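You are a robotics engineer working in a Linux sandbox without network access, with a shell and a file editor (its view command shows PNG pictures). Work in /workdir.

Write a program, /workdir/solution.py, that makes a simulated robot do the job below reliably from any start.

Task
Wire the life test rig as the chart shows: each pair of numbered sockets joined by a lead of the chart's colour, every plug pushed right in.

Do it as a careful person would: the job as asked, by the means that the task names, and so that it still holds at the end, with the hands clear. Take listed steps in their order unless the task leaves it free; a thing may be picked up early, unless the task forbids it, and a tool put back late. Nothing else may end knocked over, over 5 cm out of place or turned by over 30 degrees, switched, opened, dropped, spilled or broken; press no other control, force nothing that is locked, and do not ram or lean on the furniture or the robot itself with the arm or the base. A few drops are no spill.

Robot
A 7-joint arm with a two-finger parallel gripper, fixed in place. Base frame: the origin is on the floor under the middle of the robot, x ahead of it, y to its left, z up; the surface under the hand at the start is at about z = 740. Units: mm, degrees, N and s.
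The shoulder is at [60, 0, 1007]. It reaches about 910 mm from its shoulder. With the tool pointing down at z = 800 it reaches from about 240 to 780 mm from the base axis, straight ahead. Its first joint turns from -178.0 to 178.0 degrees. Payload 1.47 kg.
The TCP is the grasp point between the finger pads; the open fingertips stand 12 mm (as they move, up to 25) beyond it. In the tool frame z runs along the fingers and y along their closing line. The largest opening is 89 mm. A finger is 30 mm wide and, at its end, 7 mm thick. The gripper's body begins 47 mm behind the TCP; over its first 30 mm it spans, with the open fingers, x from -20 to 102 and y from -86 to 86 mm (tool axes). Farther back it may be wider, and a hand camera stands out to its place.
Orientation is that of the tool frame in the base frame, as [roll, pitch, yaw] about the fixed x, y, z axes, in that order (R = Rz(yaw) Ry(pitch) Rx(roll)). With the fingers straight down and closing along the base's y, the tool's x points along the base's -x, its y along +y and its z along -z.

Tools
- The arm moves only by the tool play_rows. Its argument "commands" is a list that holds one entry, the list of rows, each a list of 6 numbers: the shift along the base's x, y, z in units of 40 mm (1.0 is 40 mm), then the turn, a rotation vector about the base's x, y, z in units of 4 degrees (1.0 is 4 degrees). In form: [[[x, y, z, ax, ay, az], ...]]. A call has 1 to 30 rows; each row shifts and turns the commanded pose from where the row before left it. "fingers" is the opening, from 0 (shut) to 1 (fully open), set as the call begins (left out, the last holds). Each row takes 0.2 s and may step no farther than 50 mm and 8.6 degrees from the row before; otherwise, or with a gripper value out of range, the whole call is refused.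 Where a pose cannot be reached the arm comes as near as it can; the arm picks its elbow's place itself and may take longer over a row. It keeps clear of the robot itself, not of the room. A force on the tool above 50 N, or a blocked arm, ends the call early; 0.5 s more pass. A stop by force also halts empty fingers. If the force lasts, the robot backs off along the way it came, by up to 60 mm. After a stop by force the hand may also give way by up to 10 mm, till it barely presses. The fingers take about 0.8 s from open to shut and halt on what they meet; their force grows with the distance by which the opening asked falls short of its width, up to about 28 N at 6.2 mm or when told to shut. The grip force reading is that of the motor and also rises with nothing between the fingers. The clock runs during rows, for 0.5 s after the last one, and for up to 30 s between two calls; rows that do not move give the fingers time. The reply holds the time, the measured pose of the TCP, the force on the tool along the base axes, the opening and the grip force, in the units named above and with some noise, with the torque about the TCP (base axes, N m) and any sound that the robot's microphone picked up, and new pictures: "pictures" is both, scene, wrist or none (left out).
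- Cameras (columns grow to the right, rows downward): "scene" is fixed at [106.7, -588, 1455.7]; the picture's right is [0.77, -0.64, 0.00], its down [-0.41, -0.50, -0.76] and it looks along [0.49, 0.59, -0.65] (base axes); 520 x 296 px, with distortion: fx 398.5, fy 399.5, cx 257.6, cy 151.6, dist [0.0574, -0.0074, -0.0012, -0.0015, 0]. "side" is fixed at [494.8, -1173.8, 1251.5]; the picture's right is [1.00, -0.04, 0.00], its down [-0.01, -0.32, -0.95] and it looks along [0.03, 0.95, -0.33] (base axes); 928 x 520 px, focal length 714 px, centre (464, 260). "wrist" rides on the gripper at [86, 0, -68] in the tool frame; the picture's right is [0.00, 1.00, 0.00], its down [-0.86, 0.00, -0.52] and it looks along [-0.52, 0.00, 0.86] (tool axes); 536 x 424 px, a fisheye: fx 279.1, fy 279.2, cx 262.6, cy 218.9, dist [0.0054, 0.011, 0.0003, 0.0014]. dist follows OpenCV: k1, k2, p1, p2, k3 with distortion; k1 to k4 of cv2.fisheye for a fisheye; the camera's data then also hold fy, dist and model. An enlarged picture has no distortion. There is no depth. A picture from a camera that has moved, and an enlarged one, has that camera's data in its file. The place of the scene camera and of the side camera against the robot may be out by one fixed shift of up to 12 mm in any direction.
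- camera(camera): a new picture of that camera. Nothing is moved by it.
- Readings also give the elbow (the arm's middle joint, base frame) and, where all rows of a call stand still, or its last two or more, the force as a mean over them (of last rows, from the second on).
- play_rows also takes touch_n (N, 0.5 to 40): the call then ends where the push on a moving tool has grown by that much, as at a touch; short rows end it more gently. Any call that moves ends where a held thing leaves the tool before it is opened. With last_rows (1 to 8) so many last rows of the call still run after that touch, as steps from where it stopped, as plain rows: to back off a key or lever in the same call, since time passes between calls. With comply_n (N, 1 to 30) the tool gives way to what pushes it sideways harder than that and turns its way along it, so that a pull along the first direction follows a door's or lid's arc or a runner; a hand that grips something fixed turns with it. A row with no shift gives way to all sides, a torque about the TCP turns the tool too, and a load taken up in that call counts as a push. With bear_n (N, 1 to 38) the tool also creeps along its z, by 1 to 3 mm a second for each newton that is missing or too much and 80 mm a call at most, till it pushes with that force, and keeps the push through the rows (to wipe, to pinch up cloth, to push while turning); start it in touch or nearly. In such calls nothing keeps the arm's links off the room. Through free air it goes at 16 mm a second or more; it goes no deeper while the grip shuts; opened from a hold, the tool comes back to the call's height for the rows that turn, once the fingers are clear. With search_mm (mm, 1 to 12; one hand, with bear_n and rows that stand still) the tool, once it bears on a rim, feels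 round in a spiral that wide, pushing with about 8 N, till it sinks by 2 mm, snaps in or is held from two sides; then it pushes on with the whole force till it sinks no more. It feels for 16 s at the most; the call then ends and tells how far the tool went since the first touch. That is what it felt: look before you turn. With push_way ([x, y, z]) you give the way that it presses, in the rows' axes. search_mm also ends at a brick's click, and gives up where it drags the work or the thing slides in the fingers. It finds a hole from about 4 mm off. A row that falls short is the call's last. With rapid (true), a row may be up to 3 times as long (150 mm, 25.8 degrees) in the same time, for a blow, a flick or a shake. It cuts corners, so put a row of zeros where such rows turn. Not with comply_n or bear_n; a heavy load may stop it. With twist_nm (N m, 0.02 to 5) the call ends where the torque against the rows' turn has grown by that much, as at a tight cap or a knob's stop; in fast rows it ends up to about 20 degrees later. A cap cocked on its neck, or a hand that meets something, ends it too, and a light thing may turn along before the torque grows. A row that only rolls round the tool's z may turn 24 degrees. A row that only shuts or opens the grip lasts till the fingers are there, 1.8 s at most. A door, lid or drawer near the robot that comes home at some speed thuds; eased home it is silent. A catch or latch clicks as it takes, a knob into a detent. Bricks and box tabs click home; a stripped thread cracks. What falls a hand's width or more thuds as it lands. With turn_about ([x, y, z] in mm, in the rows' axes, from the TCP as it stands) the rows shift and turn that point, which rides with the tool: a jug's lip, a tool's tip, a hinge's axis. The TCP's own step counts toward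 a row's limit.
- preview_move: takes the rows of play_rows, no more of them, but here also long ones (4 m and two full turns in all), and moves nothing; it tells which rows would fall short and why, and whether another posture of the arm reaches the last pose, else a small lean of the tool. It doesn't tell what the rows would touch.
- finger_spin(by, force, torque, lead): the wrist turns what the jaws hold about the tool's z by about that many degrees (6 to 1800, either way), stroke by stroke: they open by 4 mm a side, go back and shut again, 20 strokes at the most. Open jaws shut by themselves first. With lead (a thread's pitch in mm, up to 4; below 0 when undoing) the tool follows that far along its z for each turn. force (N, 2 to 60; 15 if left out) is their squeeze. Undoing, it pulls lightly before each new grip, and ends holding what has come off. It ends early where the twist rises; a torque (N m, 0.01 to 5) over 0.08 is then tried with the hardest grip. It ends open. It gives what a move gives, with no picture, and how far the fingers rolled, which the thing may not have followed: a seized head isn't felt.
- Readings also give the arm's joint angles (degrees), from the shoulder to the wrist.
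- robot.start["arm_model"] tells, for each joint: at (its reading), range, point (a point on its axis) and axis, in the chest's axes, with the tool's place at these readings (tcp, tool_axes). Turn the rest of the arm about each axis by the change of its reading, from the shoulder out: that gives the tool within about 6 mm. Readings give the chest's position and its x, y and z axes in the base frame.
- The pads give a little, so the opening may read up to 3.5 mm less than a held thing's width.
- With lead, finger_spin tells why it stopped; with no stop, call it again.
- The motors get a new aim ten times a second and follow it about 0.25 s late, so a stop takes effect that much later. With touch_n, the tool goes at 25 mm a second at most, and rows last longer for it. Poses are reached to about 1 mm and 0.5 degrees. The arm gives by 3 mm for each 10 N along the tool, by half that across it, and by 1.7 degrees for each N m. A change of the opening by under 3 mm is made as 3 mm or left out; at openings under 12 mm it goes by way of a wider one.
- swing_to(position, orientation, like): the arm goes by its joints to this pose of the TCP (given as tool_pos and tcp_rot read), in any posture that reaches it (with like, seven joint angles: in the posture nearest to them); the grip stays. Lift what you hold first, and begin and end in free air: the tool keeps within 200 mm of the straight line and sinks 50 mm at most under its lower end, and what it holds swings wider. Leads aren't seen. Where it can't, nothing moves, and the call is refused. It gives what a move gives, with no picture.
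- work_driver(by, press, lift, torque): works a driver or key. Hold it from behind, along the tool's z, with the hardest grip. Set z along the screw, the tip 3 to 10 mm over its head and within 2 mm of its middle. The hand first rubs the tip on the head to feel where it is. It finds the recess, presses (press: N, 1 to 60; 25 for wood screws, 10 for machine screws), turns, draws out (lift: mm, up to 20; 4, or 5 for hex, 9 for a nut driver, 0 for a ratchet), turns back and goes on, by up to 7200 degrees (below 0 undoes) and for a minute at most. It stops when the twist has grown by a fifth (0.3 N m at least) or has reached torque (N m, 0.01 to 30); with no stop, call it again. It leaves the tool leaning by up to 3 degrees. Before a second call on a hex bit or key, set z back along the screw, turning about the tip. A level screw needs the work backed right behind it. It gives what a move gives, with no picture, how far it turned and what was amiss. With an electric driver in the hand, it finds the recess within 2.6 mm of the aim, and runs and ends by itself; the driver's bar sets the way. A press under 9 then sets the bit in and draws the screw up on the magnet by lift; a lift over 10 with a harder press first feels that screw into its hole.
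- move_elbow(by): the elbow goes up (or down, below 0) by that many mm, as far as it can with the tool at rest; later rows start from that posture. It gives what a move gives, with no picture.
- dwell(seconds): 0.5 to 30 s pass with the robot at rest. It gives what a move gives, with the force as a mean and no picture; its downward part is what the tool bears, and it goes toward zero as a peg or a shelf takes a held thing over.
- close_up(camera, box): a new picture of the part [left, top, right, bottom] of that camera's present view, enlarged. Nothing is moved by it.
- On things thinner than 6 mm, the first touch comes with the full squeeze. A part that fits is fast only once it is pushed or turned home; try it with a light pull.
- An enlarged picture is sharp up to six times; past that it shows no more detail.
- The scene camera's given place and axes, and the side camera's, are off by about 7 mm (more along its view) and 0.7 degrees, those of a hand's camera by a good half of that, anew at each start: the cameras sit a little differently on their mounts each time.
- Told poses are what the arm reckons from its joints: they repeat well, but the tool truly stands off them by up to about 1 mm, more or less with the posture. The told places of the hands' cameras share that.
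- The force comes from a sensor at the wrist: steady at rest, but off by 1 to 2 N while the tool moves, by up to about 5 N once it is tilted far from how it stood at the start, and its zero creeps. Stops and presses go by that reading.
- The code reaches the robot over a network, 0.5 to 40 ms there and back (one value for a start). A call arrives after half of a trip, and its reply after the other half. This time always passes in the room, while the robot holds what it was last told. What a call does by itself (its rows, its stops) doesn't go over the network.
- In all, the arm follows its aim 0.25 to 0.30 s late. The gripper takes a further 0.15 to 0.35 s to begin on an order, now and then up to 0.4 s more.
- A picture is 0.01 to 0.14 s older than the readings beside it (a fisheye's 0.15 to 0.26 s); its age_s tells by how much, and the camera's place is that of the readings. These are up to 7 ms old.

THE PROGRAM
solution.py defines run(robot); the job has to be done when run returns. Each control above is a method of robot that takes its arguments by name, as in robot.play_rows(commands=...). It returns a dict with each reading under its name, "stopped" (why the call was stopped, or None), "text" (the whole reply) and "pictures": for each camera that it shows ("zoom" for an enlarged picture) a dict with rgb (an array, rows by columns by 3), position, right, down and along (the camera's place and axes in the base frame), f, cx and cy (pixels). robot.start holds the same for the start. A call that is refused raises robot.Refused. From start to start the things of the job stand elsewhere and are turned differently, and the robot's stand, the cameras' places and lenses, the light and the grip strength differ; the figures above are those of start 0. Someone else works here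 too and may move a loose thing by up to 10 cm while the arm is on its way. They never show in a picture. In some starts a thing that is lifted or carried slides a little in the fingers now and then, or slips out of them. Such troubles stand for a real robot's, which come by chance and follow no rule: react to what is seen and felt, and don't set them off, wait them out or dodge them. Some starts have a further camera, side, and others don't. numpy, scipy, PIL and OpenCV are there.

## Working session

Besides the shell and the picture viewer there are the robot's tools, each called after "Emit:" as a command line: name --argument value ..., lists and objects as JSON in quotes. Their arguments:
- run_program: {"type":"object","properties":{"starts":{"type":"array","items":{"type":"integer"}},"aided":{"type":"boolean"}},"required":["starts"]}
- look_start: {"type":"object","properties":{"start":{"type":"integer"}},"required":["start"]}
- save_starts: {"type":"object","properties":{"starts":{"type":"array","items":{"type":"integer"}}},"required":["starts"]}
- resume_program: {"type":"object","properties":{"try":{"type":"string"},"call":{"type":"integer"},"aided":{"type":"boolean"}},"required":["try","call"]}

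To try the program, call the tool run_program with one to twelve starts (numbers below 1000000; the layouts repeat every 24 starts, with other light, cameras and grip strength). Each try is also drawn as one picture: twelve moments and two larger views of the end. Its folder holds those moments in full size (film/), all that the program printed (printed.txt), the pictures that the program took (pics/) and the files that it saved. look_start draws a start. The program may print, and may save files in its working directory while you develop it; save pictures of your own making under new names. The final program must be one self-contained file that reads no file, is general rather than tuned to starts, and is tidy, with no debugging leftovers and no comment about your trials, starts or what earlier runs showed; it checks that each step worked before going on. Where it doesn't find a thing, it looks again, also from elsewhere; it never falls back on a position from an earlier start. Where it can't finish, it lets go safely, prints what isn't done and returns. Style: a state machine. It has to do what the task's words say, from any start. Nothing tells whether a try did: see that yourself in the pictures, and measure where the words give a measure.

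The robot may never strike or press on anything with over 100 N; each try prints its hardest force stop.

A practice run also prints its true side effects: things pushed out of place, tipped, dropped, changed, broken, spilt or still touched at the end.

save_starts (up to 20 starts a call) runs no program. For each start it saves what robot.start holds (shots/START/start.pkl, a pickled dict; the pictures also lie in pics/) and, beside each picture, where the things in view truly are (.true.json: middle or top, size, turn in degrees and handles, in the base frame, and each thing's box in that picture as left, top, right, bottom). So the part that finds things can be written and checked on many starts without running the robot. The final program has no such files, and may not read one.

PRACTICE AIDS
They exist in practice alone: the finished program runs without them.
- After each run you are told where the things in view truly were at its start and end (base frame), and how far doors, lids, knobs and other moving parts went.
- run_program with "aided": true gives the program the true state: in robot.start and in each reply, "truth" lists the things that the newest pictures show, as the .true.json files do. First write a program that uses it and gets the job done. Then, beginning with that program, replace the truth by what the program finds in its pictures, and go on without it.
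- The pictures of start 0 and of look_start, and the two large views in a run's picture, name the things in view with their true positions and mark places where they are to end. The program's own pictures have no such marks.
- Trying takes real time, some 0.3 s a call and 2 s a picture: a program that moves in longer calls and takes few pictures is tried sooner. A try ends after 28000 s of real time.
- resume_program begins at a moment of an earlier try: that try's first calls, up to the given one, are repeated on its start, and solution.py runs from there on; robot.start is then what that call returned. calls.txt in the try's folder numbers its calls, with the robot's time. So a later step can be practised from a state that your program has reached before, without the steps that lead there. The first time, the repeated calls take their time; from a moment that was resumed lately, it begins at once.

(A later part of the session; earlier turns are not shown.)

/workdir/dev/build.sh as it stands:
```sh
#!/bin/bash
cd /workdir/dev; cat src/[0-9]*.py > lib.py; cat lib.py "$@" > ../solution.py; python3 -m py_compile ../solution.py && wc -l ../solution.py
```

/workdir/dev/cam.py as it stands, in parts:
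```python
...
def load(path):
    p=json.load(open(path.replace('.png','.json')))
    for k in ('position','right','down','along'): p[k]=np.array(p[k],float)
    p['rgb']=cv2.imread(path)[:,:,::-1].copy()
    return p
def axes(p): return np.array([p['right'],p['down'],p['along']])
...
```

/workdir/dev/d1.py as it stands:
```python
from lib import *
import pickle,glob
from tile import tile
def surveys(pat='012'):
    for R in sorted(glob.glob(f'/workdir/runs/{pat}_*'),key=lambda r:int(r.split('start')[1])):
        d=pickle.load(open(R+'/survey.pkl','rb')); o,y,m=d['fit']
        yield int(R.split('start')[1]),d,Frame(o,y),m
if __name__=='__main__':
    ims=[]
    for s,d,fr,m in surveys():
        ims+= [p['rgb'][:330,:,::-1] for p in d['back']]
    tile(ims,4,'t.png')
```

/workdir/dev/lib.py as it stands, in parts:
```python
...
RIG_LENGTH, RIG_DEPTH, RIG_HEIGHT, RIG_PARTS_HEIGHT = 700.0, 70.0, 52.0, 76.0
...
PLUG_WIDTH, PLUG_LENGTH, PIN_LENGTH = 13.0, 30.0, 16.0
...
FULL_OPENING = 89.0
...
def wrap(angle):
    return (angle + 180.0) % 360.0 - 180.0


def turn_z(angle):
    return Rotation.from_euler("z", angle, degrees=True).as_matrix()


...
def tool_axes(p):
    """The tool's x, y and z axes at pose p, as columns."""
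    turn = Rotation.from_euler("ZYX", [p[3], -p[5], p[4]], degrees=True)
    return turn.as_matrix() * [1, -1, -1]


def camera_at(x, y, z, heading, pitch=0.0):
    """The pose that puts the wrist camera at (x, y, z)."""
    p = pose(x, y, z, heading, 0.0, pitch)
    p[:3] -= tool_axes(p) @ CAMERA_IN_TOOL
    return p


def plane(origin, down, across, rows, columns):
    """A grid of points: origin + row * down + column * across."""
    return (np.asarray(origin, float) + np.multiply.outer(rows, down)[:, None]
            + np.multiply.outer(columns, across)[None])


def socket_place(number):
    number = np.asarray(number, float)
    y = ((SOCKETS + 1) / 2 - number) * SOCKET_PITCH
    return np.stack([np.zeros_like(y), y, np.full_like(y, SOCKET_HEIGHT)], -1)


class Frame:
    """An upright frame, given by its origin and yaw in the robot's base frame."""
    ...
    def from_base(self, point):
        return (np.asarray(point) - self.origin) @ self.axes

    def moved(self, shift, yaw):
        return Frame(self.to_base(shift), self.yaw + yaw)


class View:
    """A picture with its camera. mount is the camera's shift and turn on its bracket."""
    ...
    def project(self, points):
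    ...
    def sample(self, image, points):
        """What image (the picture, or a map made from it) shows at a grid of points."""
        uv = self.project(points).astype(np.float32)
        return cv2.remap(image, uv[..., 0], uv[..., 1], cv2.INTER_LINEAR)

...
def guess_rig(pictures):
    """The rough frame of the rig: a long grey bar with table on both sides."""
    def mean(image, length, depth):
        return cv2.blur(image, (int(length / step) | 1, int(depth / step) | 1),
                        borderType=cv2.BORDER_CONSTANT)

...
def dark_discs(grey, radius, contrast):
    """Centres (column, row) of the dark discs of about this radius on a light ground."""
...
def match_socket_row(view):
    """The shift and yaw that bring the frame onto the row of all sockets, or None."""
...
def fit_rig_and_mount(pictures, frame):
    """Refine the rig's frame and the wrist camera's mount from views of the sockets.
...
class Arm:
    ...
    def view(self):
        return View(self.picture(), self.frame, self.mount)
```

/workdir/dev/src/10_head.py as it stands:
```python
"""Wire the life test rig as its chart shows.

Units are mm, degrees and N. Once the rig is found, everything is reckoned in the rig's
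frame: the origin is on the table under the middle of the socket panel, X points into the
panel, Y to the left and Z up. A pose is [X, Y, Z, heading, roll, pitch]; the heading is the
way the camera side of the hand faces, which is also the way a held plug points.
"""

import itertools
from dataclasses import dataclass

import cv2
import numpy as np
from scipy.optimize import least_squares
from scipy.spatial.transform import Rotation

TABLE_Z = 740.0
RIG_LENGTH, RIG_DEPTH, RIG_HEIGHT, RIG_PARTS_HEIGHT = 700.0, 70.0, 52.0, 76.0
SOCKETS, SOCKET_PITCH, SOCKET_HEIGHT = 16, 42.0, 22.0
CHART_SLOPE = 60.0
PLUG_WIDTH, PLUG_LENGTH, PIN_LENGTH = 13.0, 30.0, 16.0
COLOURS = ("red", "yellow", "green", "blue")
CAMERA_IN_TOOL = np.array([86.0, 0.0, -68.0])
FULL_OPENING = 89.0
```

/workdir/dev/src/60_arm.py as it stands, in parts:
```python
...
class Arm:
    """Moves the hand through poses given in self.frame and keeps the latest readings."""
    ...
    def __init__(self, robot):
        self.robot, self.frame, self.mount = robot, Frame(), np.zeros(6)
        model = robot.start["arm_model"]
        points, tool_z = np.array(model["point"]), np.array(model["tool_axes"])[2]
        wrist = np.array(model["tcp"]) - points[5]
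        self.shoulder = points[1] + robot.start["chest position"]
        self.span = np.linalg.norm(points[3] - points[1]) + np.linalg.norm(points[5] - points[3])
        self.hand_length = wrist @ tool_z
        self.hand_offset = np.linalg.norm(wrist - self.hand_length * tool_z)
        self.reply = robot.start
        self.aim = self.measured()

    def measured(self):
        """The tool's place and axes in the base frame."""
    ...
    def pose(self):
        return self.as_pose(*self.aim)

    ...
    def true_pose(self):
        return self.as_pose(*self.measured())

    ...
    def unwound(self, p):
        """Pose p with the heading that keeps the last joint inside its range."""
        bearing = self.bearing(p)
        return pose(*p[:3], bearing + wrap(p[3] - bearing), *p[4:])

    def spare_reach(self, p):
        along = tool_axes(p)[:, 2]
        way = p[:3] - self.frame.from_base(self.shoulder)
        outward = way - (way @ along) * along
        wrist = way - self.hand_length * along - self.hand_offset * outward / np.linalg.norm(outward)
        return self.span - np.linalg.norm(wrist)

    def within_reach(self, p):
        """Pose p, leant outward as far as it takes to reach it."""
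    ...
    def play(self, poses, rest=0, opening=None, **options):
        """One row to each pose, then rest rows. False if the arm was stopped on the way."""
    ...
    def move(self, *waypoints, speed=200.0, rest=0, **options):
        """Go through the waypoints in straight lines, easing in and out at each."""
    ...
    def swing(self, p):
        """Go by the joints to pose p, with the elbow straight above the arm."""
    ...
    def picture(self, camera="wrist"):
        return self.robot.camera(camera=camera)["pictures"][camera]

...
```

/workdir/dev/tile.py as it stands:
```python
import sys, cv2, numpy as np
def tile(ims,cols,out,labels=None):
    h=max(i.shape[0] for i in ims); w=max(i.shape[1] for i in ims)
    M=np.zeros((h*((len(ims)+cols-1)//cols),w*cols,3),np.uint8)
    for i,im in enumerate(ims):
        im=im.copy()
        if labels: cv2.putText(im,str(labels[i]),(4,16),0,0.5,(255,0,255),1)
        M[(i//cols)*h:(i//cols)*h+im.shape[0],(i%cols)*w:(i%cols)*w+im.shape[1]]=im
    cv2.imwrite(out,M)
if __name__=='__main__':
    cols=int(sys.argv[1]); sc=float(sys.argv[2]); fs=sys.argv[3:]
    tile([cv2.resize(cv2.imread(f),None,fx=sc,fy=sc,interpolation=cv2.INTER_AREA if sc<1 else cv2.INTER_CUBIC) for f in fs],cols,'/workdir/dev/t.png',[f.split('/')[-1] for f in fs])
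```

View /workdir/dev/t.png

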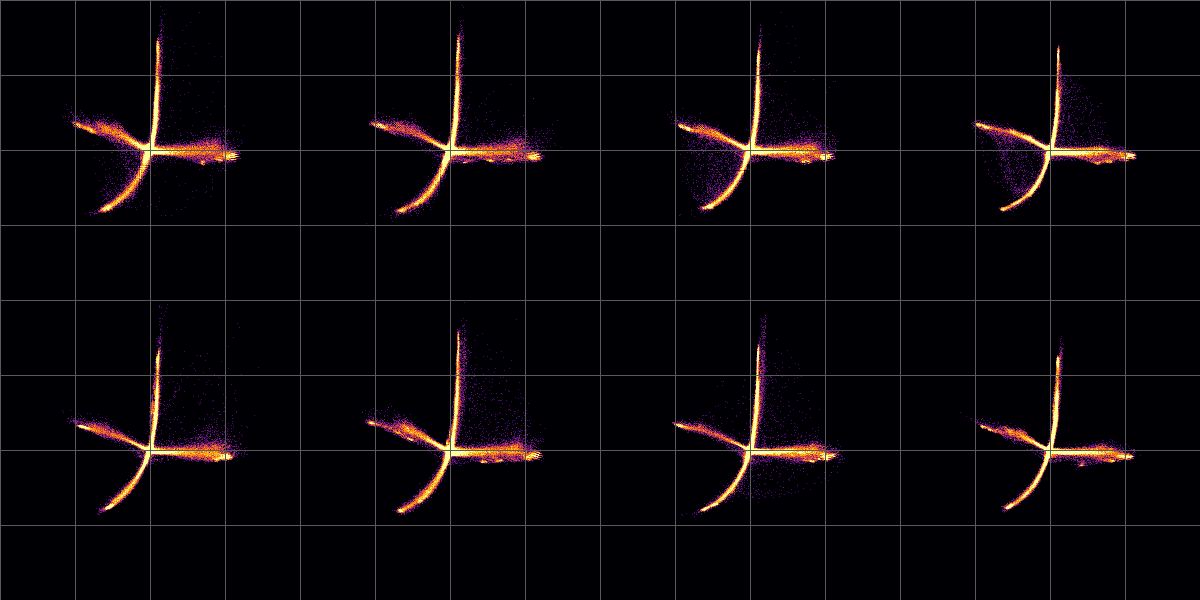

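```bash
cd /workdir/dev/src
cat > 35_colour.py <<'E'
# ---------------------------------------------------------------- colours

def table_colour(view):
    """The colour of the bare table in front of the rig."""
    points = plane([0, 0, 0], [1, 0, 0], [0, 1, 0], np.arange(-140, -20, 4), np.arange(-250, 250, 4))
    pixels = view.sample(view.rgb, points).reshape(-1, 3)
    return np.median(pixels[pixels.any(1)], 0) + 4.0


def colour_shares(rgb, table):
    """For each lead colour, a map of how much of each pixel has it (0 to 1)."""
    def hue(colour):
        return colour / colour.sum(-1, keepdims=True) - 1 / 3

    seen = hue((cv2.GaussianBlur(rgb.astype(np.float32), (0, 0), 0.5) + 4) / table)
    pure = hue(np.array([LEAD_COLOURS[name] for name in COLOURS]))
    size = np.linalg.norm(pure, axis=1)
    along = seen @ (pure.T / size)
    shares = np.clip(along / size, 0, 1) * (along == along.max(-1, keepdims=True))
    return {name: shares[..., i].astype(np.float32) for i, name in enumerate(COLOURS)}


E
cat > 40_chart.py <<'E'
# ---------------------------------------------------------------- reading the chart

def find_chart_foot(view, table):
    """The right and left end of the line on which the white chart stands, or None."""
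    step = 2.0
    xs, ys = np.arange(RIG_DEPTH + 50, 600, step), np.arange(-450, 450, step)
    seen = (view.sample(view.rgb, plane([0, 0, 0], [1, 0, 0], [0, 1, 0], xs, ys)) + 4) / table
    bright = seen.min(2) > 1.2 * np.median(seen[:50, :, 1])
    white = (bright & (seen[..., 2] > 1.08 * seen[..., 0])).astype(np.uint8)
    count, labels, stats, _ = cv2.connectedComponentsWithStats(
        cv2.morphologyEx(white, cv2.MORPH_OPEN, np.ones((4, 4), np.uint8)))
    if count < 2:
        return None
    sheet = labels == 1 + stats[1:, cv2.CC_STAT_AREA].argmax()
    y, x = ys[sheet.any(0)], xs[sheet.argmax(0)][sheet.any(0)]
    on_line = np.zeros(len(y), bool)
    for i, j in itertools.combinations(range(0, len(y), 15), 2):
        near = np.abs(x - x[i] - (y - y[i]) * (x[j] - x[i]) / (y[j] - y[i])) < 4
        if near.sum() > on_line.sum() and abs(x[j] - x[i]) < y[j] - y[i]:
            on_line = near
    if on_line.sum() * step < 200:
        return None
    ends = y[on_line][[0, -1]]
    return np.c_[np.polyval(np.polyfit(y[on_line], x[on_line], 1), ends), ends, [0, 0]]


def find_dot_row(grey):
    """The diagram's row of evenly spaced dots, from socket 1 on, or None."""
    dots = dark_discs(grey, 7.0, 0.3)
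    best = (SOCKETS - 2, None)
    for first, last in itertools.permutations(dots, 2):
        span = last - first
        if span[0] > 0.6 * grey.shape[1] and abs(span[1]) < 0.06 * span[0]:
            row = np.linspace(first, last, SOCKETS)
            score = np.exp(-(np.linalg.norm(row[:, None] - dots, axis=-1).min(1) / 6) ** 2).sum()
            if score > best[0]:
                best = (score, row)
    return best[1]


def read_chart(view, foot, table):
    """The chart's links as (colour, lower socket, higher socket), or None.

    In the diagram each link is a coloured line that runs down from one socket's dot,
    across, and up to the other's."""
    across = (foot[0] - foot[1]) / np.linalg.norm(foot[0] - foot[1])
    slope = np.radians(CHART_SLOPE)
    up = np.cross([0, 0, 1], across) * np.cos(slope) + [0, 0, np.sin(slope)]
    points = plane(foot[1], up, across, np.arange(170, 0, -0.5),
                   np.arange(0, np.linalg.norm(foot[0] - foot[1]), 0.5))
    sheet = view.sample(view.rgb, points)
    dots = find_dot_row(sheet.max(2).astype(np.float32))
    if dots is None:
        return None

    pitch = 20
    step = (dots[-1] - dots[0]) / (SOCKETS - 1) / pitch
    grid = plane(dots[0], [-step[1], step[0]], step, np.arange(5 * pitch),
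                 np.arange(-pitch, SOCKETS * pitch)).astype(np.float32)
    diagram = cv2.remap(sheet, grid[..., 0], grid[..., 1], cv2.INTER_LINEAR)
    paper = np.percentile(diagram.reshape(-1, 3), 70, axis=0) + 4
    inks = np.dstack([cv2.dilate(share, np.ones((5, 5), np.uint8))
                      for share in colour_shares(diagram, paper).values()])
    inked = inks.max(2) > 0.15
    stubs = [inks[8:15, pitch * number].sum(0).argmax() for number in range(1, SOCKETS + 1)]

    def link_score(a, b):
        colour = stubs[a - 1]
        drawn = inked * np.where(inks.argmax(2) == colour, 1.0, 0.7)
        lines = [np.r_[drawn[8:depth, [a * pitch, b * pitch]].ravel(), drawn[depth, a * pitch:b * pitch]]
                 for depth in range(14, len(drawn))]
        return max(line.mean() - 0.03 * (line == 0).sum() for line in lines) if stubs[b - 1] == colour else 0

    scores = {pair: link_score(*pair) for pair in itertools.combinations(range(1, SOCKETS + 1), 2)}
    links, used = [], set()
    for pair in sorted(scores, key=scores.get, reverse=True):
        if scores[pair] > 0.7 and used.isdisjoint(pair):
            links.append((COLOURS[stubs[pair[0] - 1]], *pair))
            used.update(pair)
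    return links if len(used) == SOCKETS else None


E
cat > 45_plugs.py <<'E'
# ---------------------------------------------------------------- seeing plugs

def bevelled_box(half, bevel):
    signs = np.array(list(itertools.product((-1, 1), repeat=3)))
    return np.concatenate([signs * (np.array(half) - bevel * (1 - keep)) for keep in np.eye(3)])


def rod(start, end, start_radius, end_radius):
    around = np.linspace(0, 2 * np.pi, 8, endpoint=False)
    return np.concatenate([np.c_[np.full(8, x), radius * np.cos(around), radius * np.sin(around)]
                           for x, radius in ((start, start_radius), (end, end_radius))])


# The coloured parts of a plug, about the middle of its body, with x toward the pin.
PLUG_PARTS = (bevelled_box([PLUG_LENGTH / 2, PLUG_WIDTH / 2, PLUG_WIDTH / 2], 1.0),
              rod(-PLUG_LENGTH / 2, -PLUG_LENGTH / 2 - 7, 3.5, 2.3),
              rod(-PLUG_LENGTH / 2 - 7, -PLUG_LENGTH / 2 - 16, 1.9, 1.9))


@dataclass
class Plug:
    colour: str
    place: np.ndarray
    heading: float
    misfit: float
    slant: float


def plug_silhouette(view, place, axes, pixels, softness):
    """How much of each pixel a plug with this place and these axes covers."""
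    distances = []
    for part in PLUG_PARTS:
        corners = view.project(part @ axes.T + place)
        hull = corners[cv2.convexHull(corners.astype(np.float32), returnPoints=False)[:, 0]]
        edges = np.roll(hull, -1, 0) - hull
        normals = edges[:, ::-1] * [1, -1] / (np.linalg.norm(edges, axis=1, keepdims=True) + 1e-9)
        distances.append((pixels @ normals.T - (hull * normals).sum(1)).max(1))
    return 0.5 - 0.5 * np.tanh(np.min(distances, 0) / softness)


def fit_lying_plug(view, share, colour, place):
    """The plug that best explains the patch of colour about place."""
    offsets = np.arange(-32, 33, 1.25)
    points = plane(place, [1, 0, 0], [0, 1, 0], offsets, offsets)
    pixels, seen = view.project(points).reshape(-1, 2), view.sample(share, points).ravel()
    seen = np.clip(seen / np.percentile(seen, 96), 0, 1)
    softness = 1.2 + 0.3 * view.focal[0] / np.linalg.norm(place - view.place)

    def cover(x, softness=softness):
        return plug_silhouette(view, np.r_[x[:2], place[2]], turn_z(x[2]), pixels, softness)

    def fit(heading):
        return least_squares(lambda x: cover(x) - seen, [*place[:2], heading], x_scale=[1, 1, 4],
                             loss="soft_l1", f_scale=0.3, xtol=1e-4, max_nfev=12)

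    first = min(range(0, 360, 20), key=lambda a: ((cover([*place[:2], a]) - seen) ** 2).sum())
    best = min(fit(first), fit(first + 180), key=lambda result: result.cost)
    nearby = cover(best.x, 3 * softness)
    misfit = (best.fun ** 2 * (nearby > 0.05)).sum() / nearby.sum()
    place = np.r_[best.x[:2], place[2]]
    way = place - view.place
    return Plug(colour, place, wrap(best.x[2]), misfit, np.degrees(np.arctan2(np.hypot(*way[:2]), -way[2])))


def find_plugs(view, share, colour, area, level=0.0):
    """The plugs of one colour that lie at this level within area (low X, high X, low Y, high Y)."""
    xs, ys = np.arange(area[0] - 30, area[1] + 30), np.arange(area[2] - 30, area[3] + 30)
    points = plane([0, 0, level + PLUG_WIDTH / 2], [1, 0, 0], [0, 1, 0], xs, ys)
    disc = cv2.getStructuringElement(cv2.MORPH_ELLIPSE, (9, 9))
    solid = cv2.morphologyEx(np.minimum(view.sample(share, points), 0.6), cv2.MORPH_OPEN, disc)
    bulk = cv2.GaussianBlur(solid * (solid > 0.35), (0, 0), 7)
    peaks = (bulk == cv2.dilate(bulk, disc)) & (bulk > 0.2) & (bulk < 0.57)
    plugs = []
    for place in points[peaks]:
        if area[0] <= place[0] <= area[1] and area[2] <= place[1] <= area[3]:
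            plugs.append(fit_lying_plug(view, share, colour, place))
    return distinct([plug for plug in plugs if plug.misfit < 9])


def distinct(plugs):
    """The plugs, each once, by its best sighting."""
    kept = []
    for plug in sorted(plugs, key=lambda plug: plug.misfit + plug.slant / 300):
        if all(np.linalg.norm((plug.place - other.place)[:2]) > 12 for other in kept):
            kept.append(plug)
    return kept


E
python3 - <<'E'
s=open('10_head.py').read()
s=s.replace('''COLOURS = ("red", "yellow", "green", "blue")
''','''LEAD_COLOURS = {"red": (3.16, 1, 1.07), "yellow": (1.1, 1, 0.25),  # red, green and blue,
                "green": (0.37, 1, 0.7), "blue": (0.54, 1, 2.23)}  # against the table's
COLOURS = tuple(LEAD_COLOURS)
''')
open('10_head.py','w').write(s)
E
cd ..; ./build.sh; cat > d3.py <<'E'
from d1 import *
import time,json
ims=[]
for s,d,fr,m in surveys():
    tab=table_colour(View(d['over'],fr,m)); v=View(d['chart'],fr,m); t=time.time()
    foot=find_chart_foot(v,tab); print(s,tab,None if foot is None else foot[:,:2].round().tolist(), None if foot is None else read_chart(v,foot,tab),round(time.time()-t,1))
    T=[]
    for c in ('side','scene','wrist'):
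        T+=[o for o in json.load(open(f'../shots/{s}/pics/000_{c}.true.json'))['things'] if 'plug' in o['name']]
    allp=[];t=time.time()
    for p in d['back']:
        v=View(p,fr,m); sh=colour_shares(v.rgb,tab); im=cv2.resize(v.rgb[:300,:,::-1],None,fx=1.0,fy=1.0)
        for c in COLOURS:
            for q in find_plugs(v,sh[c],c,(75,400,-520,520)):
                allp.append(q); a=v.project(q.place); b=v.project(q.place+turn_z(q.heading)[:,0]*31)
                cv2.line(im,tuple(a.astype(int)),tuple(b.astype(int)),(255,255,255),1); cv2.putText(im,f'{q.misfit*100:.0f}',tuple(a.astype(int)+[-8,-9]),0,0.4,(255,0,255))
        ims.append(im)
    out=[]
    for q in distinct(allp):
        e=[(np.linalg.norm(fr.from_base(np.array(o['centre']))[:2]-(q.place+8*turn_z(q.heading)[:,0])[:2]),wrap(o['yaw']+90-fr.yaw-q.heading)) for o in T if o['name'].startswith(q.colour)]
        if e: out.append('%.1f/%.0f'%min(e))
    print(len(distinct(allp)),' '.join(out),round(time.time()-t,1))
tile(ims,4,'t.png')
E
python3 d3.py
```

```text
563 ../solution.py
4 [128. 114.  92.] [[302.0, -190.0], [295.0, 240.0]] [('yellow', 6, 9), ('yellow', 10, 13), ('yellow', 14, 16), ('green', 2, 5), ('blue', 1, 4), ('red', 3, 7), ('red', 12, 15), ('red', 8, 11)] 0.4
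16 1.2/0 186.1/-7 1.5/1 0.8/-0 197.4/-7 0.8/1 0.4/-0 1.1/0 0.8/-0 0.9/-1 1.1/-0 0.7/-1 2.7
6 [119. 104.  83.] [[300.0, -236.0], [300.0, 192.0]] [('green', 2, 5), ('yellow', 6, 9), ('yellow', 10, 13), ('yellow', 14, 16), ('blue', 1, 4), ('red', 3, 7), ('red', 8, 11), ('red', 12, 15)] 0.4
16 1.1/0 0.5/-0 1.2/1 0.9/0 0.4/-0 1.1/-0 1.3/1 0.5/-1 231.5/-25 1.4/0 230.3/-25 0.7/-1 3.7
7 [122. 112.  88.] [[306.0, -214.0], [307.0, 216.0]] [('yellow', 6, 9), ('yellow', 10, 13), ('yellow', 14, 16), ('green', 2, 5), ('blue', 1, 4), ('red', 3, 7), ('red', 8, 11), ('red', 12, 15)] 0.4
16 1.1/1 1.3/-0 1.1/-0 1.5/1 1.0/0 232.5/-30 222.9/-29 0.7/-0 1.7/-0 1.3/-1 2.0/1 2.1/-1 3.3
8 [146. 134. 116.] [[297.0, -186.0], [305.0, 244.0]] [('yellow', 6, 9), ('yellow', 10, 13), ('yellow', 14, 16), ('green', 2, 5), ('blue', 1, 4), ('red', 3, 7), ('red', 8, 11), ('red', 12, 15)] 0.3
16 1.4/0 0.2/-0 1.2/-0 0.8/-0 0.5/0 0.7/0 2.1/0 0.5/-0 0.8/1 1.8/-1 184.0/-8 212.9/-12 2.9
10 [150. 146. 119.] [[297.0, -216.0], [295.0, 212.0]] [('green', 2, 5), ('yellow', 6, 9), ('yellow', 10, 13), ('yellow', 14, 16), ('blue', 1, 4), ('red', 12, 15), ('red', 8, 11), ('red', 3, 7)] 0.4
16 0.9/-1 0.8/0 1.9/-0 1.6/-0 3.1/0 3.1/1 1.1/0 1.7/-0 227.5/-14 2.8/1 1.3/-0 212.4/-13 3.2
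12 [146. 137. 108.] [[306.0, -230.0], [303.0, 198.0]] [('green', 2, 5), ('yellow', 6, 9), ('yellow', 10, 13), ('yellow', 14, 16), ('blue', 1, 4), ('red', 3, 7), ('red', 12, 15), ('red', 8, 11)] 0.4
16 1.9/0 2.4/1 2.1/1 1.7/1 3.7/-1 3.2/-1 1.8/0 0.9/-0 2.1/-1 1.3/-1 182.5/37 213.8/37 2.7
15 [154. 149. 123.] [[297.0, -198.0], [312.0, 232.0]] [('yellow', 6, 9), ('yellow', 10, 13), ('yellow', 14, 16), ('green', 2, 5), ('blue', 1, 4), ('red', 3, 7), ('red', 12, 15), ('red', 8, 11)] 0.3
17 2.3/0 1.8/0 1.1/0 0.3/-0 65.3/27 3.5/-0 1.4/0 0.8/-0 2.6/-0 2.3/1 1.9/-1 59.5/28 2.6
21 [149. 142. 118.] [[305.0, -198.0], [307.0, 230.0]] [('green', 2, 5), ('yellow', 6, 9), ('yellow', 10, 13), ('yellow', 14, 16), ('blue', 1, 4), ('red', 3, 7), ('red', 8, 11), ('red', 12, 15)] 0.3
16 0.9/1 1.1/-1 1.0/-0 0.7/0 1.0/-0 250.0/-21 1.0/1 1.1/0 263.4/-21 0.8/-0 0.9/0 1.2/0 2.4
```

View /workdir/dev/t.png

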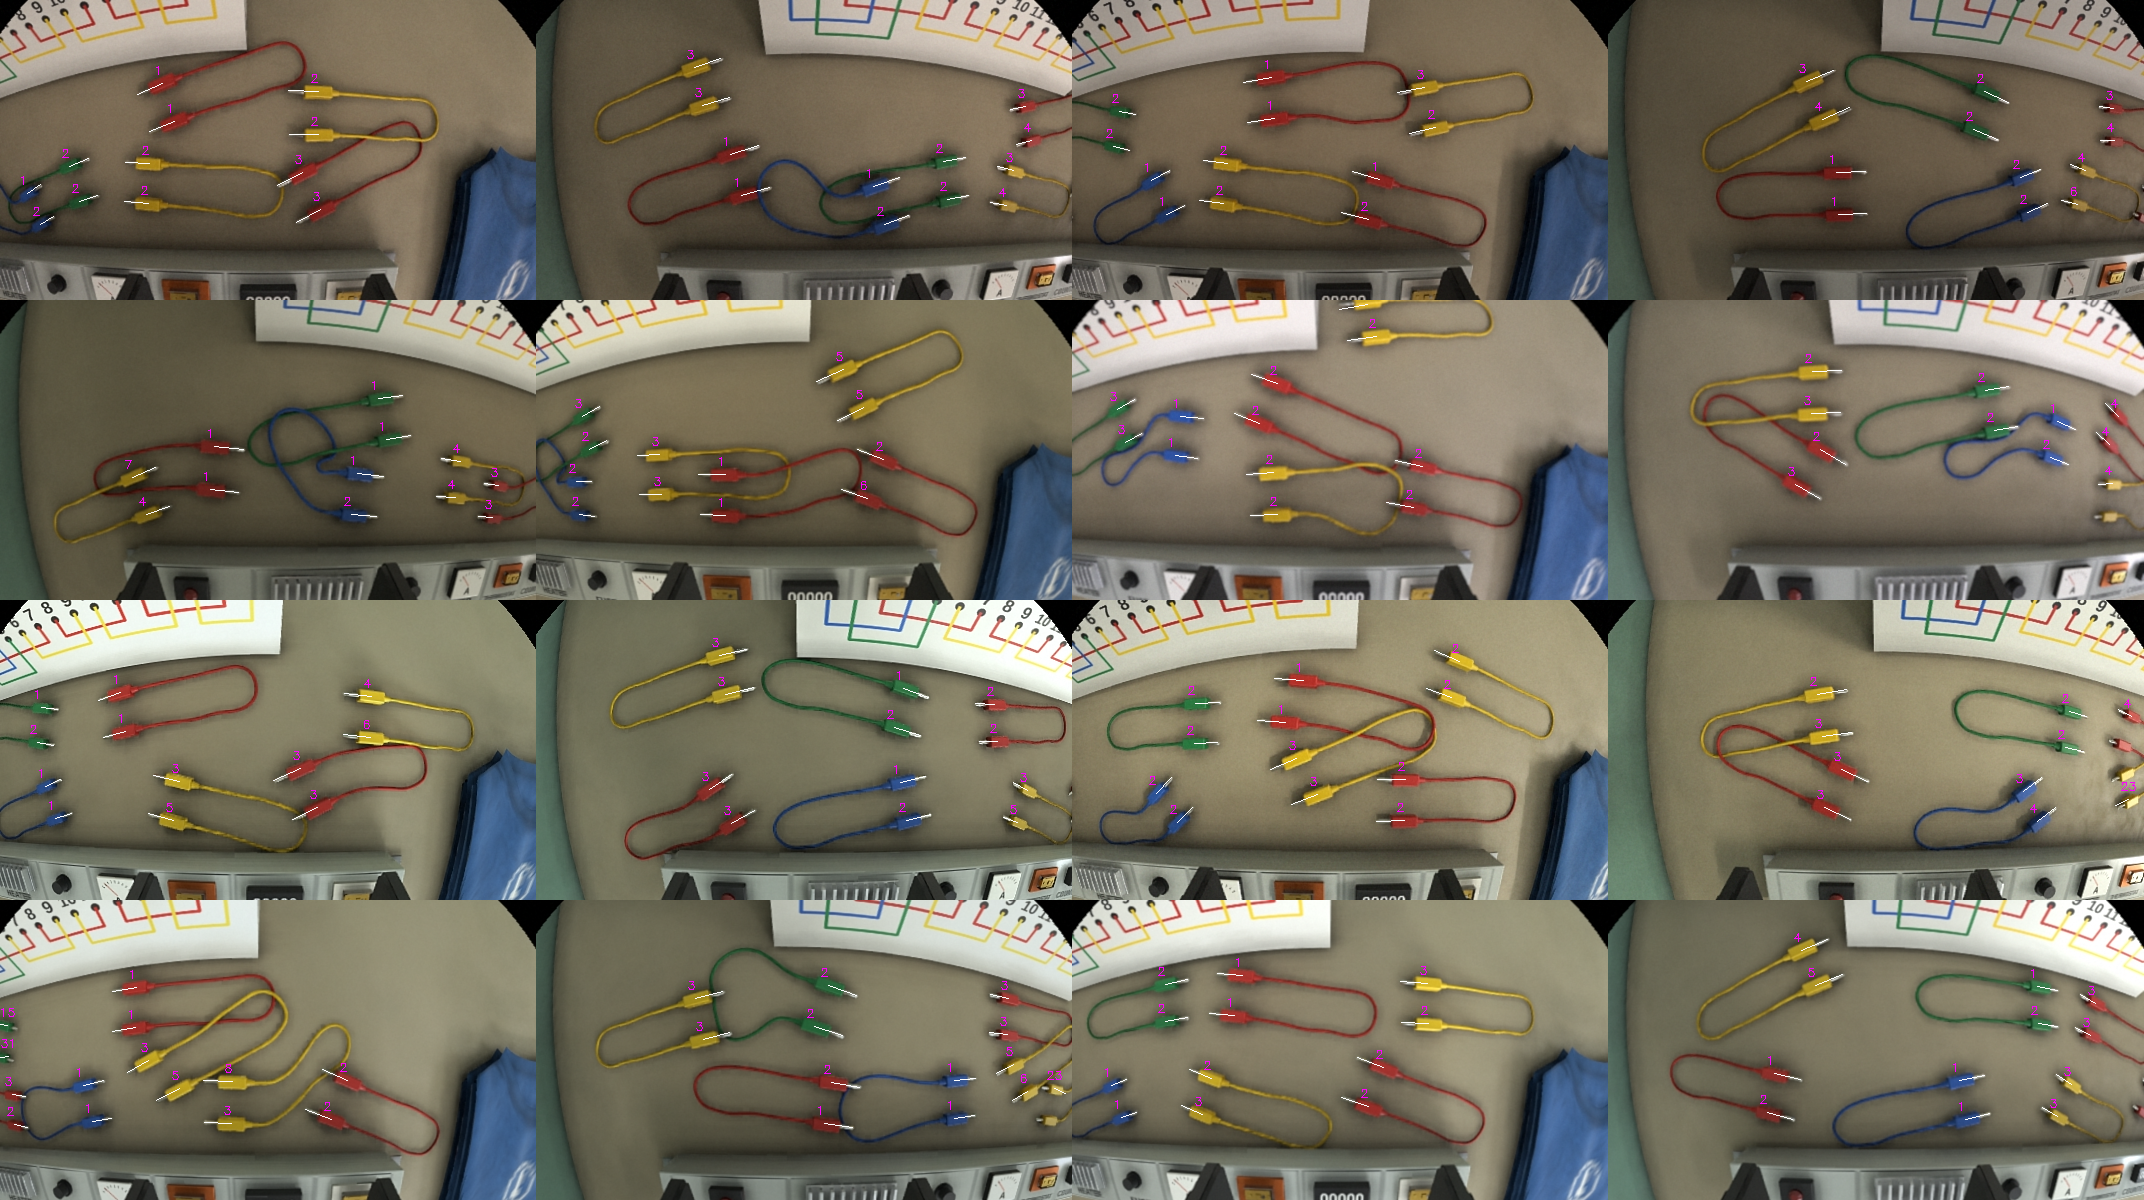

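```bash
cd /workdir/dev/src
python3 - <<'E'
s=open('45_plugs.py').read()
s=s.replace("plug.misfit < 9]","plug.misfit < 0.14]")
s+='''def fit_held_plug(view, share, hand, grip):
    """The grip (x, z, pitch of the plug in the tool's frame) that the view shows, and the misfit."""
    axes = tool_axes(hand)
    rows, columns = np.mgrid[0:share.shape[0]:4, 0:share.shape[1]:4]
    pixels, seen = np.c_[columns.ravel(), rows.ravel()], share[rows, columns].ravel()
    seen = np.clip(seen / max(np.percentile(seen, 96), 0.5) * 2 - 0.5, 0, 1)

    def cover(x, softness):
        turn = Rotation.from_euler("yz", [x[2], x[4]], degrees=True).as_matrix()
        return plug_silhouette(view, hand[:3] + axes @ [x[0], x[3], x[1]], axes @ turn, pixels, softness)

    def residuals(x, softness):
        return np.r_[cover(x, softness) - seen, x[4] * 0.5]

    x = np.r_[grip, 0.0, 0.0]
    for softness in (16.0, 4.0):
        x = least_squares(residuals, x, args=(softness,), loss="soft_l1", f_scale=0.3,
                          xtol=1e-4, max_nfev=25).x
    nearby = cover(x, 16.0)
    return x[:3], ((cover(x, 4.0) - seen) ** 2 * (nearby > 0.05)).sum() / max(nearby.sum(), 1.0)


'''
open('45_plugs.py','w').write(s)
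s=open('60_arm.py').read()
s=s.rstrip('\n')+'''

    def close_view(self, point, half_size):
        """An enlarged view about point, half_size pixels of the wrist picture each way."""
        p = self.true_pose
        tool_point = (point - p[:3]) @ tool_axes(p)
        u, v = self.start_view.project(self.start_place + self.start_axes @ tool_point)
        box = [int(u - half_size), int(v - half_size), int(u + half_size), int(v + half_size)]
        return View(self.robot.close_up(camera="wrist", box=box)["pictures"]["zoom"], self.frame, self.mount)


'''
s=s.replace('''        self.aim = self.measured()

    def measured''','''        self.aim = self.start_place, self.start_axes = self.measured()
        self.start_view = View(robot.start["pictures"]["wrist"], Frame())

    def measured''')
open('60_arm.py','w').write(s)
E
cat > 50_grasp.py <<'E'
# ---------------------------------------------------------------- planning a grasp

FINGER_REACH = 25.0      # from the TCP to the tips of nearly shut fingers
APPROACH_OPENING = 28.0
PLUG_AHEAD = 6.0         # from the TCP to the middle of a held plug's body


def hand_outline(opening):
    """Points on the outside of the fingers, the gripper's body and its camera (tool frame)."""
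    heights = np.arange(0, 72, 3.0)
    half = np.interp(heights, [0, 9, 10, 42, 45, 55, 65, 71], [7, 7, 14, 14, 17, 29, 49, 55]) + opening / 2
    fingers = [(x, side * w, FINGER_REACH - h) for h, w in zip(heights, half)
               for x in (-15, 15) for side in (-1, 1)]
    body = itertools.product((-22, 45), (-70, 0, 70), [FINGER_REACH - 71])
    camera = itertools.product((-55, 105), (-25, 25), [FINGER_REACH - 85])
    return np.array([*fingers, *body, *camera], float)


def clearance(p, opening, chart_foot):
    """How far the hand at pose p stays from the rig and the chart."""
    def from_box(low, high):
        return np.maximum(np.array(low) - points, points - high).max(1)

    points = hand_outline(opening) @ tool_axes(p).T + p[:3]
    half = RIG_LENGTH / 2
    x, y, z = points.T
    slope = np.radians(CHART_SLOPE)
    before_chart = (np.interp(y, chart_foot[:, 1], chart_foot[:, 0]) - x) * np.sin(slope) + z * np.cos(slope)
    beside_chart = np.maximum(chart_foot[0, 1] - y, y - chart_foot[1, 1])
    return min(from_box([0, -half, -99], [RIG_DEPTH, half, RIG_HEIGHT]).min(),
               from_box([15, -half, -99], [RIG_DEPTH - 3, half, RIG_PARTS_HEIGHT]).min(),
               from_box([0, -half - 25, -99], [RIG_DEPTH, half + 25, 6]).min(),
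               np.maximum(before_chart, beside_chart).min())


def grasp_pose(plug, roll, lift=0.0):
    """The pose that takes a lying plug with its pin toward the camera's side of the hand."""
    p = pose(*plug.place, plug.heading, roll)
    axes = tool_axes(p)
    tips = 1.0 + lift + (APPROACH_OPENING / 2 + 7) * abs(np.sin(np.radians(roll)))
    depth = FINGER_REACH - (PLUG_WIDTH / 2 - tips) / -axes[2, 2]
    p[:3] -= axes @ [PLUG_AHEAD, 0, depth]
    return p


def clutter(view, shares, plug):
    """The area (mm2) of other leads where the fingers come down and close on this plug."""
    axes = turn_z(plug.heading)
    beside = np.r_[-25:-9, 10:26]
    points = plane(plug.place - [0, 0, 4], axes[:, 0], axes[:, 1], np.arange(-17, 18) - PLUG_AHEAD, beside)
    own = plug_silhouette(view, plug.place, axes, view.project(points).reshape(-1, 2), 3.0) > 0.15
    return ((view.sample(sum(shares.values()), points).ravel() > 0.4) & ~own).sum()


E
cat > 70_job.py <<'E'
# ---------------------------------------------------------------- the job

TRAVEL_HEIGHT = 135.0    # the empty hand clears the rig
HANG_HEIGHT = 430.0      # a lead hanging from the hand clears the rig
LAY_LINE = -85.0         # where a lead's free end is laid down before the panel
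BEHIND_RIG = (RIG_DEPTH, 450, -560, 560)
BEFORE_RIG = (-260, -5, -480, 560)


class Job:
    """The state machine: each state is a method that returns the next one."""

    def __init__(self, robot):
        self.arm = Arm(robot)
        self.links = []
        self.done = []

    def run(self):
        state = self.find_rig
        while state:
            state = state()

    def hop(self, p, **options):
        """Take the empty hand over everything to pose p."""
        arm, here = self.arm, self.arm.pose
        waypoints = [arm.within_reach(pose(*q[:2], TRAVEL_HEIGHT, *q[3:]))
                     for q in (here, p) if q[2] < TRAVEL_HEIGHT]
        return arm.move(*waypoints, p, rest=2, **options)

    def find_rig(self):
        arm = self.arm
        pictures = arm.robot.start["pictures"]
        arm.frame = guess_rig([pictures["scene"], pictures["wrist"]])
        shoulder = arm.frame.from_base(arm.shoulder)
        self.side = 1 if shoulder[1] < 0 else -1
        arm.swing(camera_at(-170, shoulder[1] + self.side * 0.3 * (-84 - shoulder[0]), 320, 180))
        arm.play([], rest=2)
        view = arm.view()
        match = match_socket_row(view)
        arm.frame = arm.frame.moved(*match)
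        self.table = table_colour(view)
        return self.calibrate

    def calibrate(self):
        arm, pictures = self.arm, []
        for y, heading in ((230, 160), (300, 90), (-120, 90), (120, -90), (-300, -90), (-230, -160)):
            arm.move(camera_at(-125, self.side * y, 190, self.side * heading), rest=2)
            pictures.append(arm.picture())
        arm.frame, arm.mount = fit_rig_and_mount(pictures, arm.frame)
        return self.touch_table

    def touch_table(self):
        arm = self.arm
        spot = pose(LAY_LINE, -self.side * 120, FINGER_REACH, -self.side * 90)
        arm.move(spot + pose(0, 0, 12), rest=1, opening=PLUG_WIDTH)
        arm.move(spot - pose(0, 0, 12), speed=6, touch_n=3)
        arm.frame = arm.frame.moved([0, 0, arm.true_pose[2] - FINGER_REACH - 0.2], 0)
        arm.move(spot + pose(0, 0, 150), opening=FULL_OPENING)
        return self.read_chart

    def read_chart(self):
        arm = self.arm
        arm.move(camera_at(20, 0, 300, -self.side * 160, -30), rest=2)
        view = arm.view()
        self.chart_foot = find_chart_foot(view, self.table)
        links = read_chart(view, self.chart_foot, self.table)
        self.links = sorted(links, key=lambda link: -link[2])
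        arm.swing(camera_at(100, -self.side * 200, 300, 0, 16))
        return self.choose_link

    def choose_link(self):
        todo = [link for link in self.links if link not in self.done]
        if not todo:
            return self.park
        self.link = todo[0]
        self.colour, self.first_in = self.link[0], False
        return self.find_first_plug

    @property
    def socket(self):
        return socket_place(self.link[1] if self.first_in else self.link[2])

    def sight_plugs(self, area):
        view = self.arm.view()
        shares = colour_shares(view.rgb, self.table)
        plugs = find_plugs(view, shares[self.colour], self.colour, area)
        for plug in plugs:
            plug.clutter = clutter(view, shares, plug)
        return plugs

    def plan_grasp(self, plug):
        """The cost and pose of the most upright grasp that fits, or None."""
        for roll in sorted(range(-24, 25, 2), key=abs):
            p = grasp_pose(plug, roll, 3.3 if plug.clutter > 25 and abs(roll) < 8 else 0.0)
            room = clearance(p, APPROACH_OPENING, self.chart_foot)
            if room > 4 and self.arm.spare_reach(p) > 8:
                return abs(roll) / 4 + min(plug.clutter / 40, 5) + max(0, 15 - room) / 10 + plug.misfit * 10, p
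        return None

    def choose_plug(self, plugs):
        plans = [(plan[0], i) for i, plug in enumerate(plugs) if (plan := self.plan_grasp(plug))]
        self.plug = plugs[min(plans)[1]] if plans else None
        return self.plug

    def find_first_plug(self):
        arm, plugs = self.arm, []
        for y in sorted((-200, 200), key=lambda y: abs(y - arm.pose[1])):
            self.hop(arm.within_reach(camera_at(190, y, 300, 0, 16)), opening=FULL_OPENING)
            plugs += self.sight_plugs(BEHIND_RIG)
        return self.look_closely if self.choose_plug(distinct(plugs)) else self.park

    def find_second_plug(self):
        self.hop(camera_at(LAY_LINE, self.laid_at + 50, 260, 90), opening=FULL_OPENING)
        return self.look_closely if self.choose_plug(self.sight_plugs(BEFORE_RIG)) else self.park

    def look_closely(self):
        arm, before = self.arm, self.plug
        p = self.plan_grasp(before)[1]
        self.hop(arm.within_reach(p + pose(0, 0, 60)), opening=APPROACH_OPENING)
        x, y, _ = before.place
        if not self.choose_plug(self.sight_plugs((x - 15, x + 15, y - 15, y + 15))):
            return self.find_second_plug if self.first_in else self.find_first_plug
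        return self.grasp

    def grasp(self):
        arm = self.arm
        p = self.plan_grasp(self.plug)[1]
        arm.move(p + pose(0, 0, 20), rest=1)
        arm.move(p, speed=25, rest=1, touch_n=5)
        arm.play([], rest=4, opening=0)
        self.grip = np.array([PLUG_AHEAD, (self.plug.place - arm.true_pose[:3]) @ tool_axes(p)[:, 2], 0.0])
        if abs(arm.width - PLUG_WIDTH) > 1.5:
            arm.play([], rest=4, opening=APPROACH_OPENING)
            return self.find_second_plug if self.first_in else self.find_first_plug
        seen, misfit = self.see_grip()
        self.grip_bias = (seen - self.grip) * [0, 1, 1]
        self.grip = seen - self.grip_bias
        return self.bring_plug if self.first_in else self.carry_lead

    def see_grip(self):
        hand = self.arm.true_pose
        view = self.arm.close_view(hand[:3] + tool_axes(hand) @ [PLUG_AHEAD + 6, 0, 20], 75)
        return fit_held_plug(view, colour_shares(view.rgb, self.table)[self.colour], hand, self.grip)

    def carry_lead(self):
        arm, here = self.arm, self.arm.pose
        y = self.laid_at = min(self.socket[1] + 250, RIG_LENGTH / 2 + 20)
        lift = [arm.within_reach(pose(*here[:2], z, here[3])) for z in (TRAVEL_HEIGHT, HANG_HEIGHT)]
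        arm.move(here + pose(0, 0, 30), *lift, speed=130)
        arm.move(arm.within_reach(pose(LAY_LINE, y + 25, HANG_HEIGHT, -90)), speed=130, rest=3)
        lay = [arm.within_reach(pose(LAY_LINE, y + along, z, -90))
               for along, z in ((25, 335), (-40, 275), (-140, 190), (-230, 110), (-285, 80))]
        arm.move(*lay, speed=130)
        return self.check_grip

    def bring_plug(self):
        arm, here = self.arm, self.arm.pose
        arm.move(pose(*here[:2], 80, *here[3:]),
                 pose(LAY_LINE - 25, (here[1] + self.socket[1]) / 2, 80, arm.unwound(here)[3] / 2), speed=120)
        return self.check_grip

    def check_grip(self):
        self.arm.move(pose(-55, self.socket[1], 80), speed=120, rest=2)
        seen, misfit = self.see_grip()
        self.grip = seen - self.grip_bias
        return self.insert

    def tip_in_tool(self):
        pitch = np.radians(self.grip[2])
        reach = PLUG_LENGTH / 2 + PIN_LENGTH
        return np.array([self.grip[0] + reach * np.cos(pitch), 0, self.grip[1] - reach * np.sin(pitch)])

    def pin_tip(self):
        hand = self.arm.true_pose
        return hand[:3] + tool_axes(hand) @ self.tip_in_tool()

    def insert(self):
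        arm = self.arm
        level = pose(*self.socket, 0, 0, -self.grip[2])
        level[:3] -= tool_axes(level) @ self.tip_in_tool()
        arm.move(level - pose(10, 0, 0), speed=80)
        arm.move(level - pose(3, 0, 0), speed=25, rest=1)
        arm.play([], rest=4, bear_n=18, search_mm=4, push_way=arm.frame.axes[:, 0].tolist())
        home = self.pin_tip()[0] > PIN_LENGTH - 2.5
        return self.release if home else self.park

    def release(self):
        arm = self.arm
        arm.play([], rest=3, opening=APPROACH_OPENING)
        arm.move(arm.pose + pose(-2, 0, 40), speed=100)
        if not self.first_in:
            self.first_in = True
            return self.find_second_plug
        self.done.append(self.link)
        return self.choose_link

    def park(self):
        arm = self.arm
        arm.play([], rest=3, opening=APPROACH_OPENING)
        self.hop(pose(-50, 0, 300))
        arm.picture()
        return None


def run(robot):
    Job(robot).run()
E
cat > ../dbg.py <<'E'


# ======== development hooks
import pickle as _pk, time as _tm
np.set_printoptions(precision=1,suppress=True,linewidth=200)
_LOG=[]; _OUT=[]
def _say(*a): _OUT.append(' '.join(str(x) for x in a))
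class _Rob:
    def __init__(s,r): s._r=r; s.start=r.start; s.Refused=r.Refused; s.n=0; s.job=None
    def __getattr__(s,k):
        f=getattr(s._r,k)
        def g(**kw):
            r=f(**kw); s.n+=1; j=s.job
            e=dict(n=s.n,call=k,kw=kw,state=getattr(j,'_state',''),reply={a:b for a,b in r.items() if a!='pictures'},
                   pics={c:{a:b for a,b in p.items() if a!='rgb'} for c,p in r.get('pictures',{}).items()},
                   frame=(j.arm.frame.origin,j.arm.frame.yaw),mount=j.arm.mount,hand=j.arm.true_pose,
                   job={a:getattr(j,a,None) for a in ('table','colour','grip','link','first_in','chart_foot')})
            _LOG.append(e)
            if r.get('stopped') or r.get('heard'): _say('   #%d'%s.n,(r.get('stopped') or '')[:90],'|',r.get('heard'),r.get('the tool went since the first touch',''),r.get('mean force',''))
            return r
        return g
_sg=Job.see_grip
def _see(self):
    r=_sg(self); _say('   grip seen',r[0],'misfit %.3f'%r[1],'exp',self.grip); return r
Job.see_grip=_see
def run(robot):
    rob=_Rob(robot); job=Job(rob); rob.job=job; state=job.find_rig; t0=_tm.time(); brief=[]
    try:
        while state:
            name=job._state=state.__name__; n=rob.n; state=state(); a=job.arm; x=''
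            if name in('find_first_plug','find_second_plug','look_closely') and job.plug: x=f'{job.colour} {job.plug.place} h={job.plug.heading:.0f} mis={job.plug.misfit:.2f} clut={job.plug.clutter} plan={job.plan_grasp(job.plug)}'
            if name=='grasp': x=f'w={a.width} at {a.true_pose} f={a.force}'
            if name=='insert': x=f'tip-sock {job.pin_tip()-job.socket} pose {a.true_pose[3:]} f={a.force} w={a.width}'
            if name=='choose_link': x=str(getattr(job,'link',''))
            if name=='touch_table': x=f'{a.frame.origin} {a.frame.yaw:.2f} {a.mount}'
            _say(f'#{n+1}-{rob.n} t={a.reply["time_s"]:.0f} {name} {x}', 'J',np.round(a.reply['joint angles']).astype(int)[[0,2,6]] if name in('grasp','insert') else '')
            brief.append(name)
            if len(job.done)>=_MAXLINKS and state and state.__name__=='choose_link': state=job.park
    finally:
        open('trace.txt','w').write('\n'.join(_OUT)); _pk.dump(_LOG,open('calls.pkl','wb'))
        import collections
        print('done',len(job.done),dict(collections.Counter(brief)) if len(brief)!=4+8*13+2 else 'clean','real %.0f s'%(_tm.time()-t0))
_MAXLINKS=99
E
cd ..; echo "_MAXLINKS=2" > two.py; ./build.sh dbg.py two.py
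```

```text
898 ../solution.py
```

Emit:
run_program --starts '[0]'

```text
start 0: the program ran to its end; ended at 100 s after 43 calls; force stops 0; side effects: none; picture: runs/013_start0/film.png
truly, at the start (base frame, mm): red test lead middle [555.0, 446.0, 743.0]; red plug middle [536.0, 346.0, 746.0], turned -178.0 degrees; red plug middle [582.0, 348.0, 746.0], turned -178.0 degrees; red test lead middle [736.0, -84.0, 743.0]; red plug middle [686.0, 6.0, 746.0], turned 16.0 degrees; red plug middle [730.0, 18.0, 746.0], turned 16.0 degrees; red test lead middle [688.0, -314.0, 743.0]; red plug middle [632.0, -229.0, 746.0], turned 20.0 degrees; red plug middle [676.0, -213.0, 746.0], turned 20.0 degrees; yellow test lead middle [630.0, 428.0, 743.0]; yellow plug middle [661.0, 330.0, 746.0], turned -150.0 degrees; yellow plug middle [700.0, 353.0, 746.0], turned -150.0 degrees; yellow test lead middle [592.0, -147.0, 743.0]; yellow plug middle [601.0, -44.0, 746.0], turned -26.0 degrees; yellow plug middle [643.0, -64.0, 746.0], turned -26.0 degrees; yellow test lead middle [768.0, -307.0, 743.0]
truly, at the end (base frame, mm): red test lead middle [555.0, 446.0, 743.0]; red plug middle [536.0, 346.0, 746.0], turned -178.0 degrees; red plug middle [582.0, 348.0, 746.0], turned -178.0 degrees; red test lead middle [736.0, -84.0, 743.0]; red plug middle [686.0, 6.0, 746.0], turned 16.0 degrees; red plug middle [730.0, 18.0, 746.0], turned 16.0 degrees; red test lead middle [688.0, -314.0, 743.0]; red plug middle [632.0, -229.0, 746.0], turned 20.0 degrees; red plug middle [676.0, -213.0, 746.0], turned 20.0 degrees; yellow test lead middle [630.0, 428.0, 743.0]; yellow plug middle [661.0, 330.0, 746.0], turned -150.0 degrees; yellow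 plug middle [700.0, 353.0, 746.0], turned -150.0 degrees; yellow test lead middle [592.0, -147.0, 743.0]; yellow plug middle [601.0, -44.0, 746.0], turned -26.0 degrees; yellow plug middle [643.0, -64.0, 746.0], turned -26.0 degrees; yellow test lead middle [437.0, -188.0, 746.0]
done 0 {'find_rig': 1, 'calibrate': 1, 'touch_table': 1, 'read_chart': 1, 'choose_link': 1, 'find_first_plug': 1, 'look_closely': 1, 'grasp': 1, 'carry_lead': 1, 'check_grip': 1, 'insert': 1, 'park': 1} real 92 s
```

```bash
cd /workdir; cat $(ls -d runs/* | tail -1)/trace.txt
```

```text
#1-3 t=9 find_rig  J 
#4-15 t=30 calibrate  J 
   #17 stopped in row 14: the force on the tool changed by as much as was asked; the commanded po | None  
#16-18 t=38 touch_table [465.2  30.  739.8] 6.29 [ 3.6  0.6 -1.5  0.7  0.2 -0.7] J 
#19-21 t=47 read_chart  J 
#22-21 t=47 choose_link ('yellow', 14, 16) J 
#22-25 t=53 find_first_plug yellow [ 226.2 -282.5    6.5] h=99 mis=0.03 clut=0 plan=(np.float64(0.25964685481454153), array([ 227.2, -288.4,   26. ,   99.2,    0. ,    0. ])) J 
#26-27 t=58 look_closely yellow [ 225.9 -282.7    6.5] h=99 mis=0.03 clut=0 plan=(np.float64(0.2909110057617926), array([ 226.9, -288.6,   26. ,   99.3,    0. ,    0. ])) J 
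   grip seen [ 6.4 18.8  2.9] misfit 0.106 exp [ 6. 19.  0.]
#28-31 t=64 grasp w=13.2 at [ 226.1 -288.2   25.5   99.1   -0.1   -0.2] f=[0.2 0.3 0.1] J [ -18   -2 -125]
#32-35 t=83 carry_lead  J 
   grip seen [ 3.9 21.8  3.2] misfit 0.110 exp [ 6.4 19.   0. ]
#36-37 t=87 check_grip  J 
   #40 stopped in row 4: it sank and bears again, or is held from two sides; the commanded pose i | None [10.5, 0.3, 0.5] [-7.24, -0.33, -0.05]
#38-40 t=94 insert tip-sock [ 8.7 -0.  -3.2] pose [ 0.1  0.9 -2.8] f=[-1.3 -0.3 -0.3] w=13.2 J [-19 -16 -47]
#41-43 t=100 park  J 
```

```bash
cd /workdir; R=$(ls -d runs/* | tail -1); python3 dev/tile.py 4 0.9 $(ls $R/pics/*.png | tail -n 5) $(ls $R/film/*| tail -n 5|head -3); ls $R/film
```

```text
00_0s.png
01_8s.png
02_24s.png
03_30s.png
04_37s.png
05_49s.png
06_58s.png
07_70s.png
08_76s.png
09_83s.png
10_96s.png
11_100s.png
```

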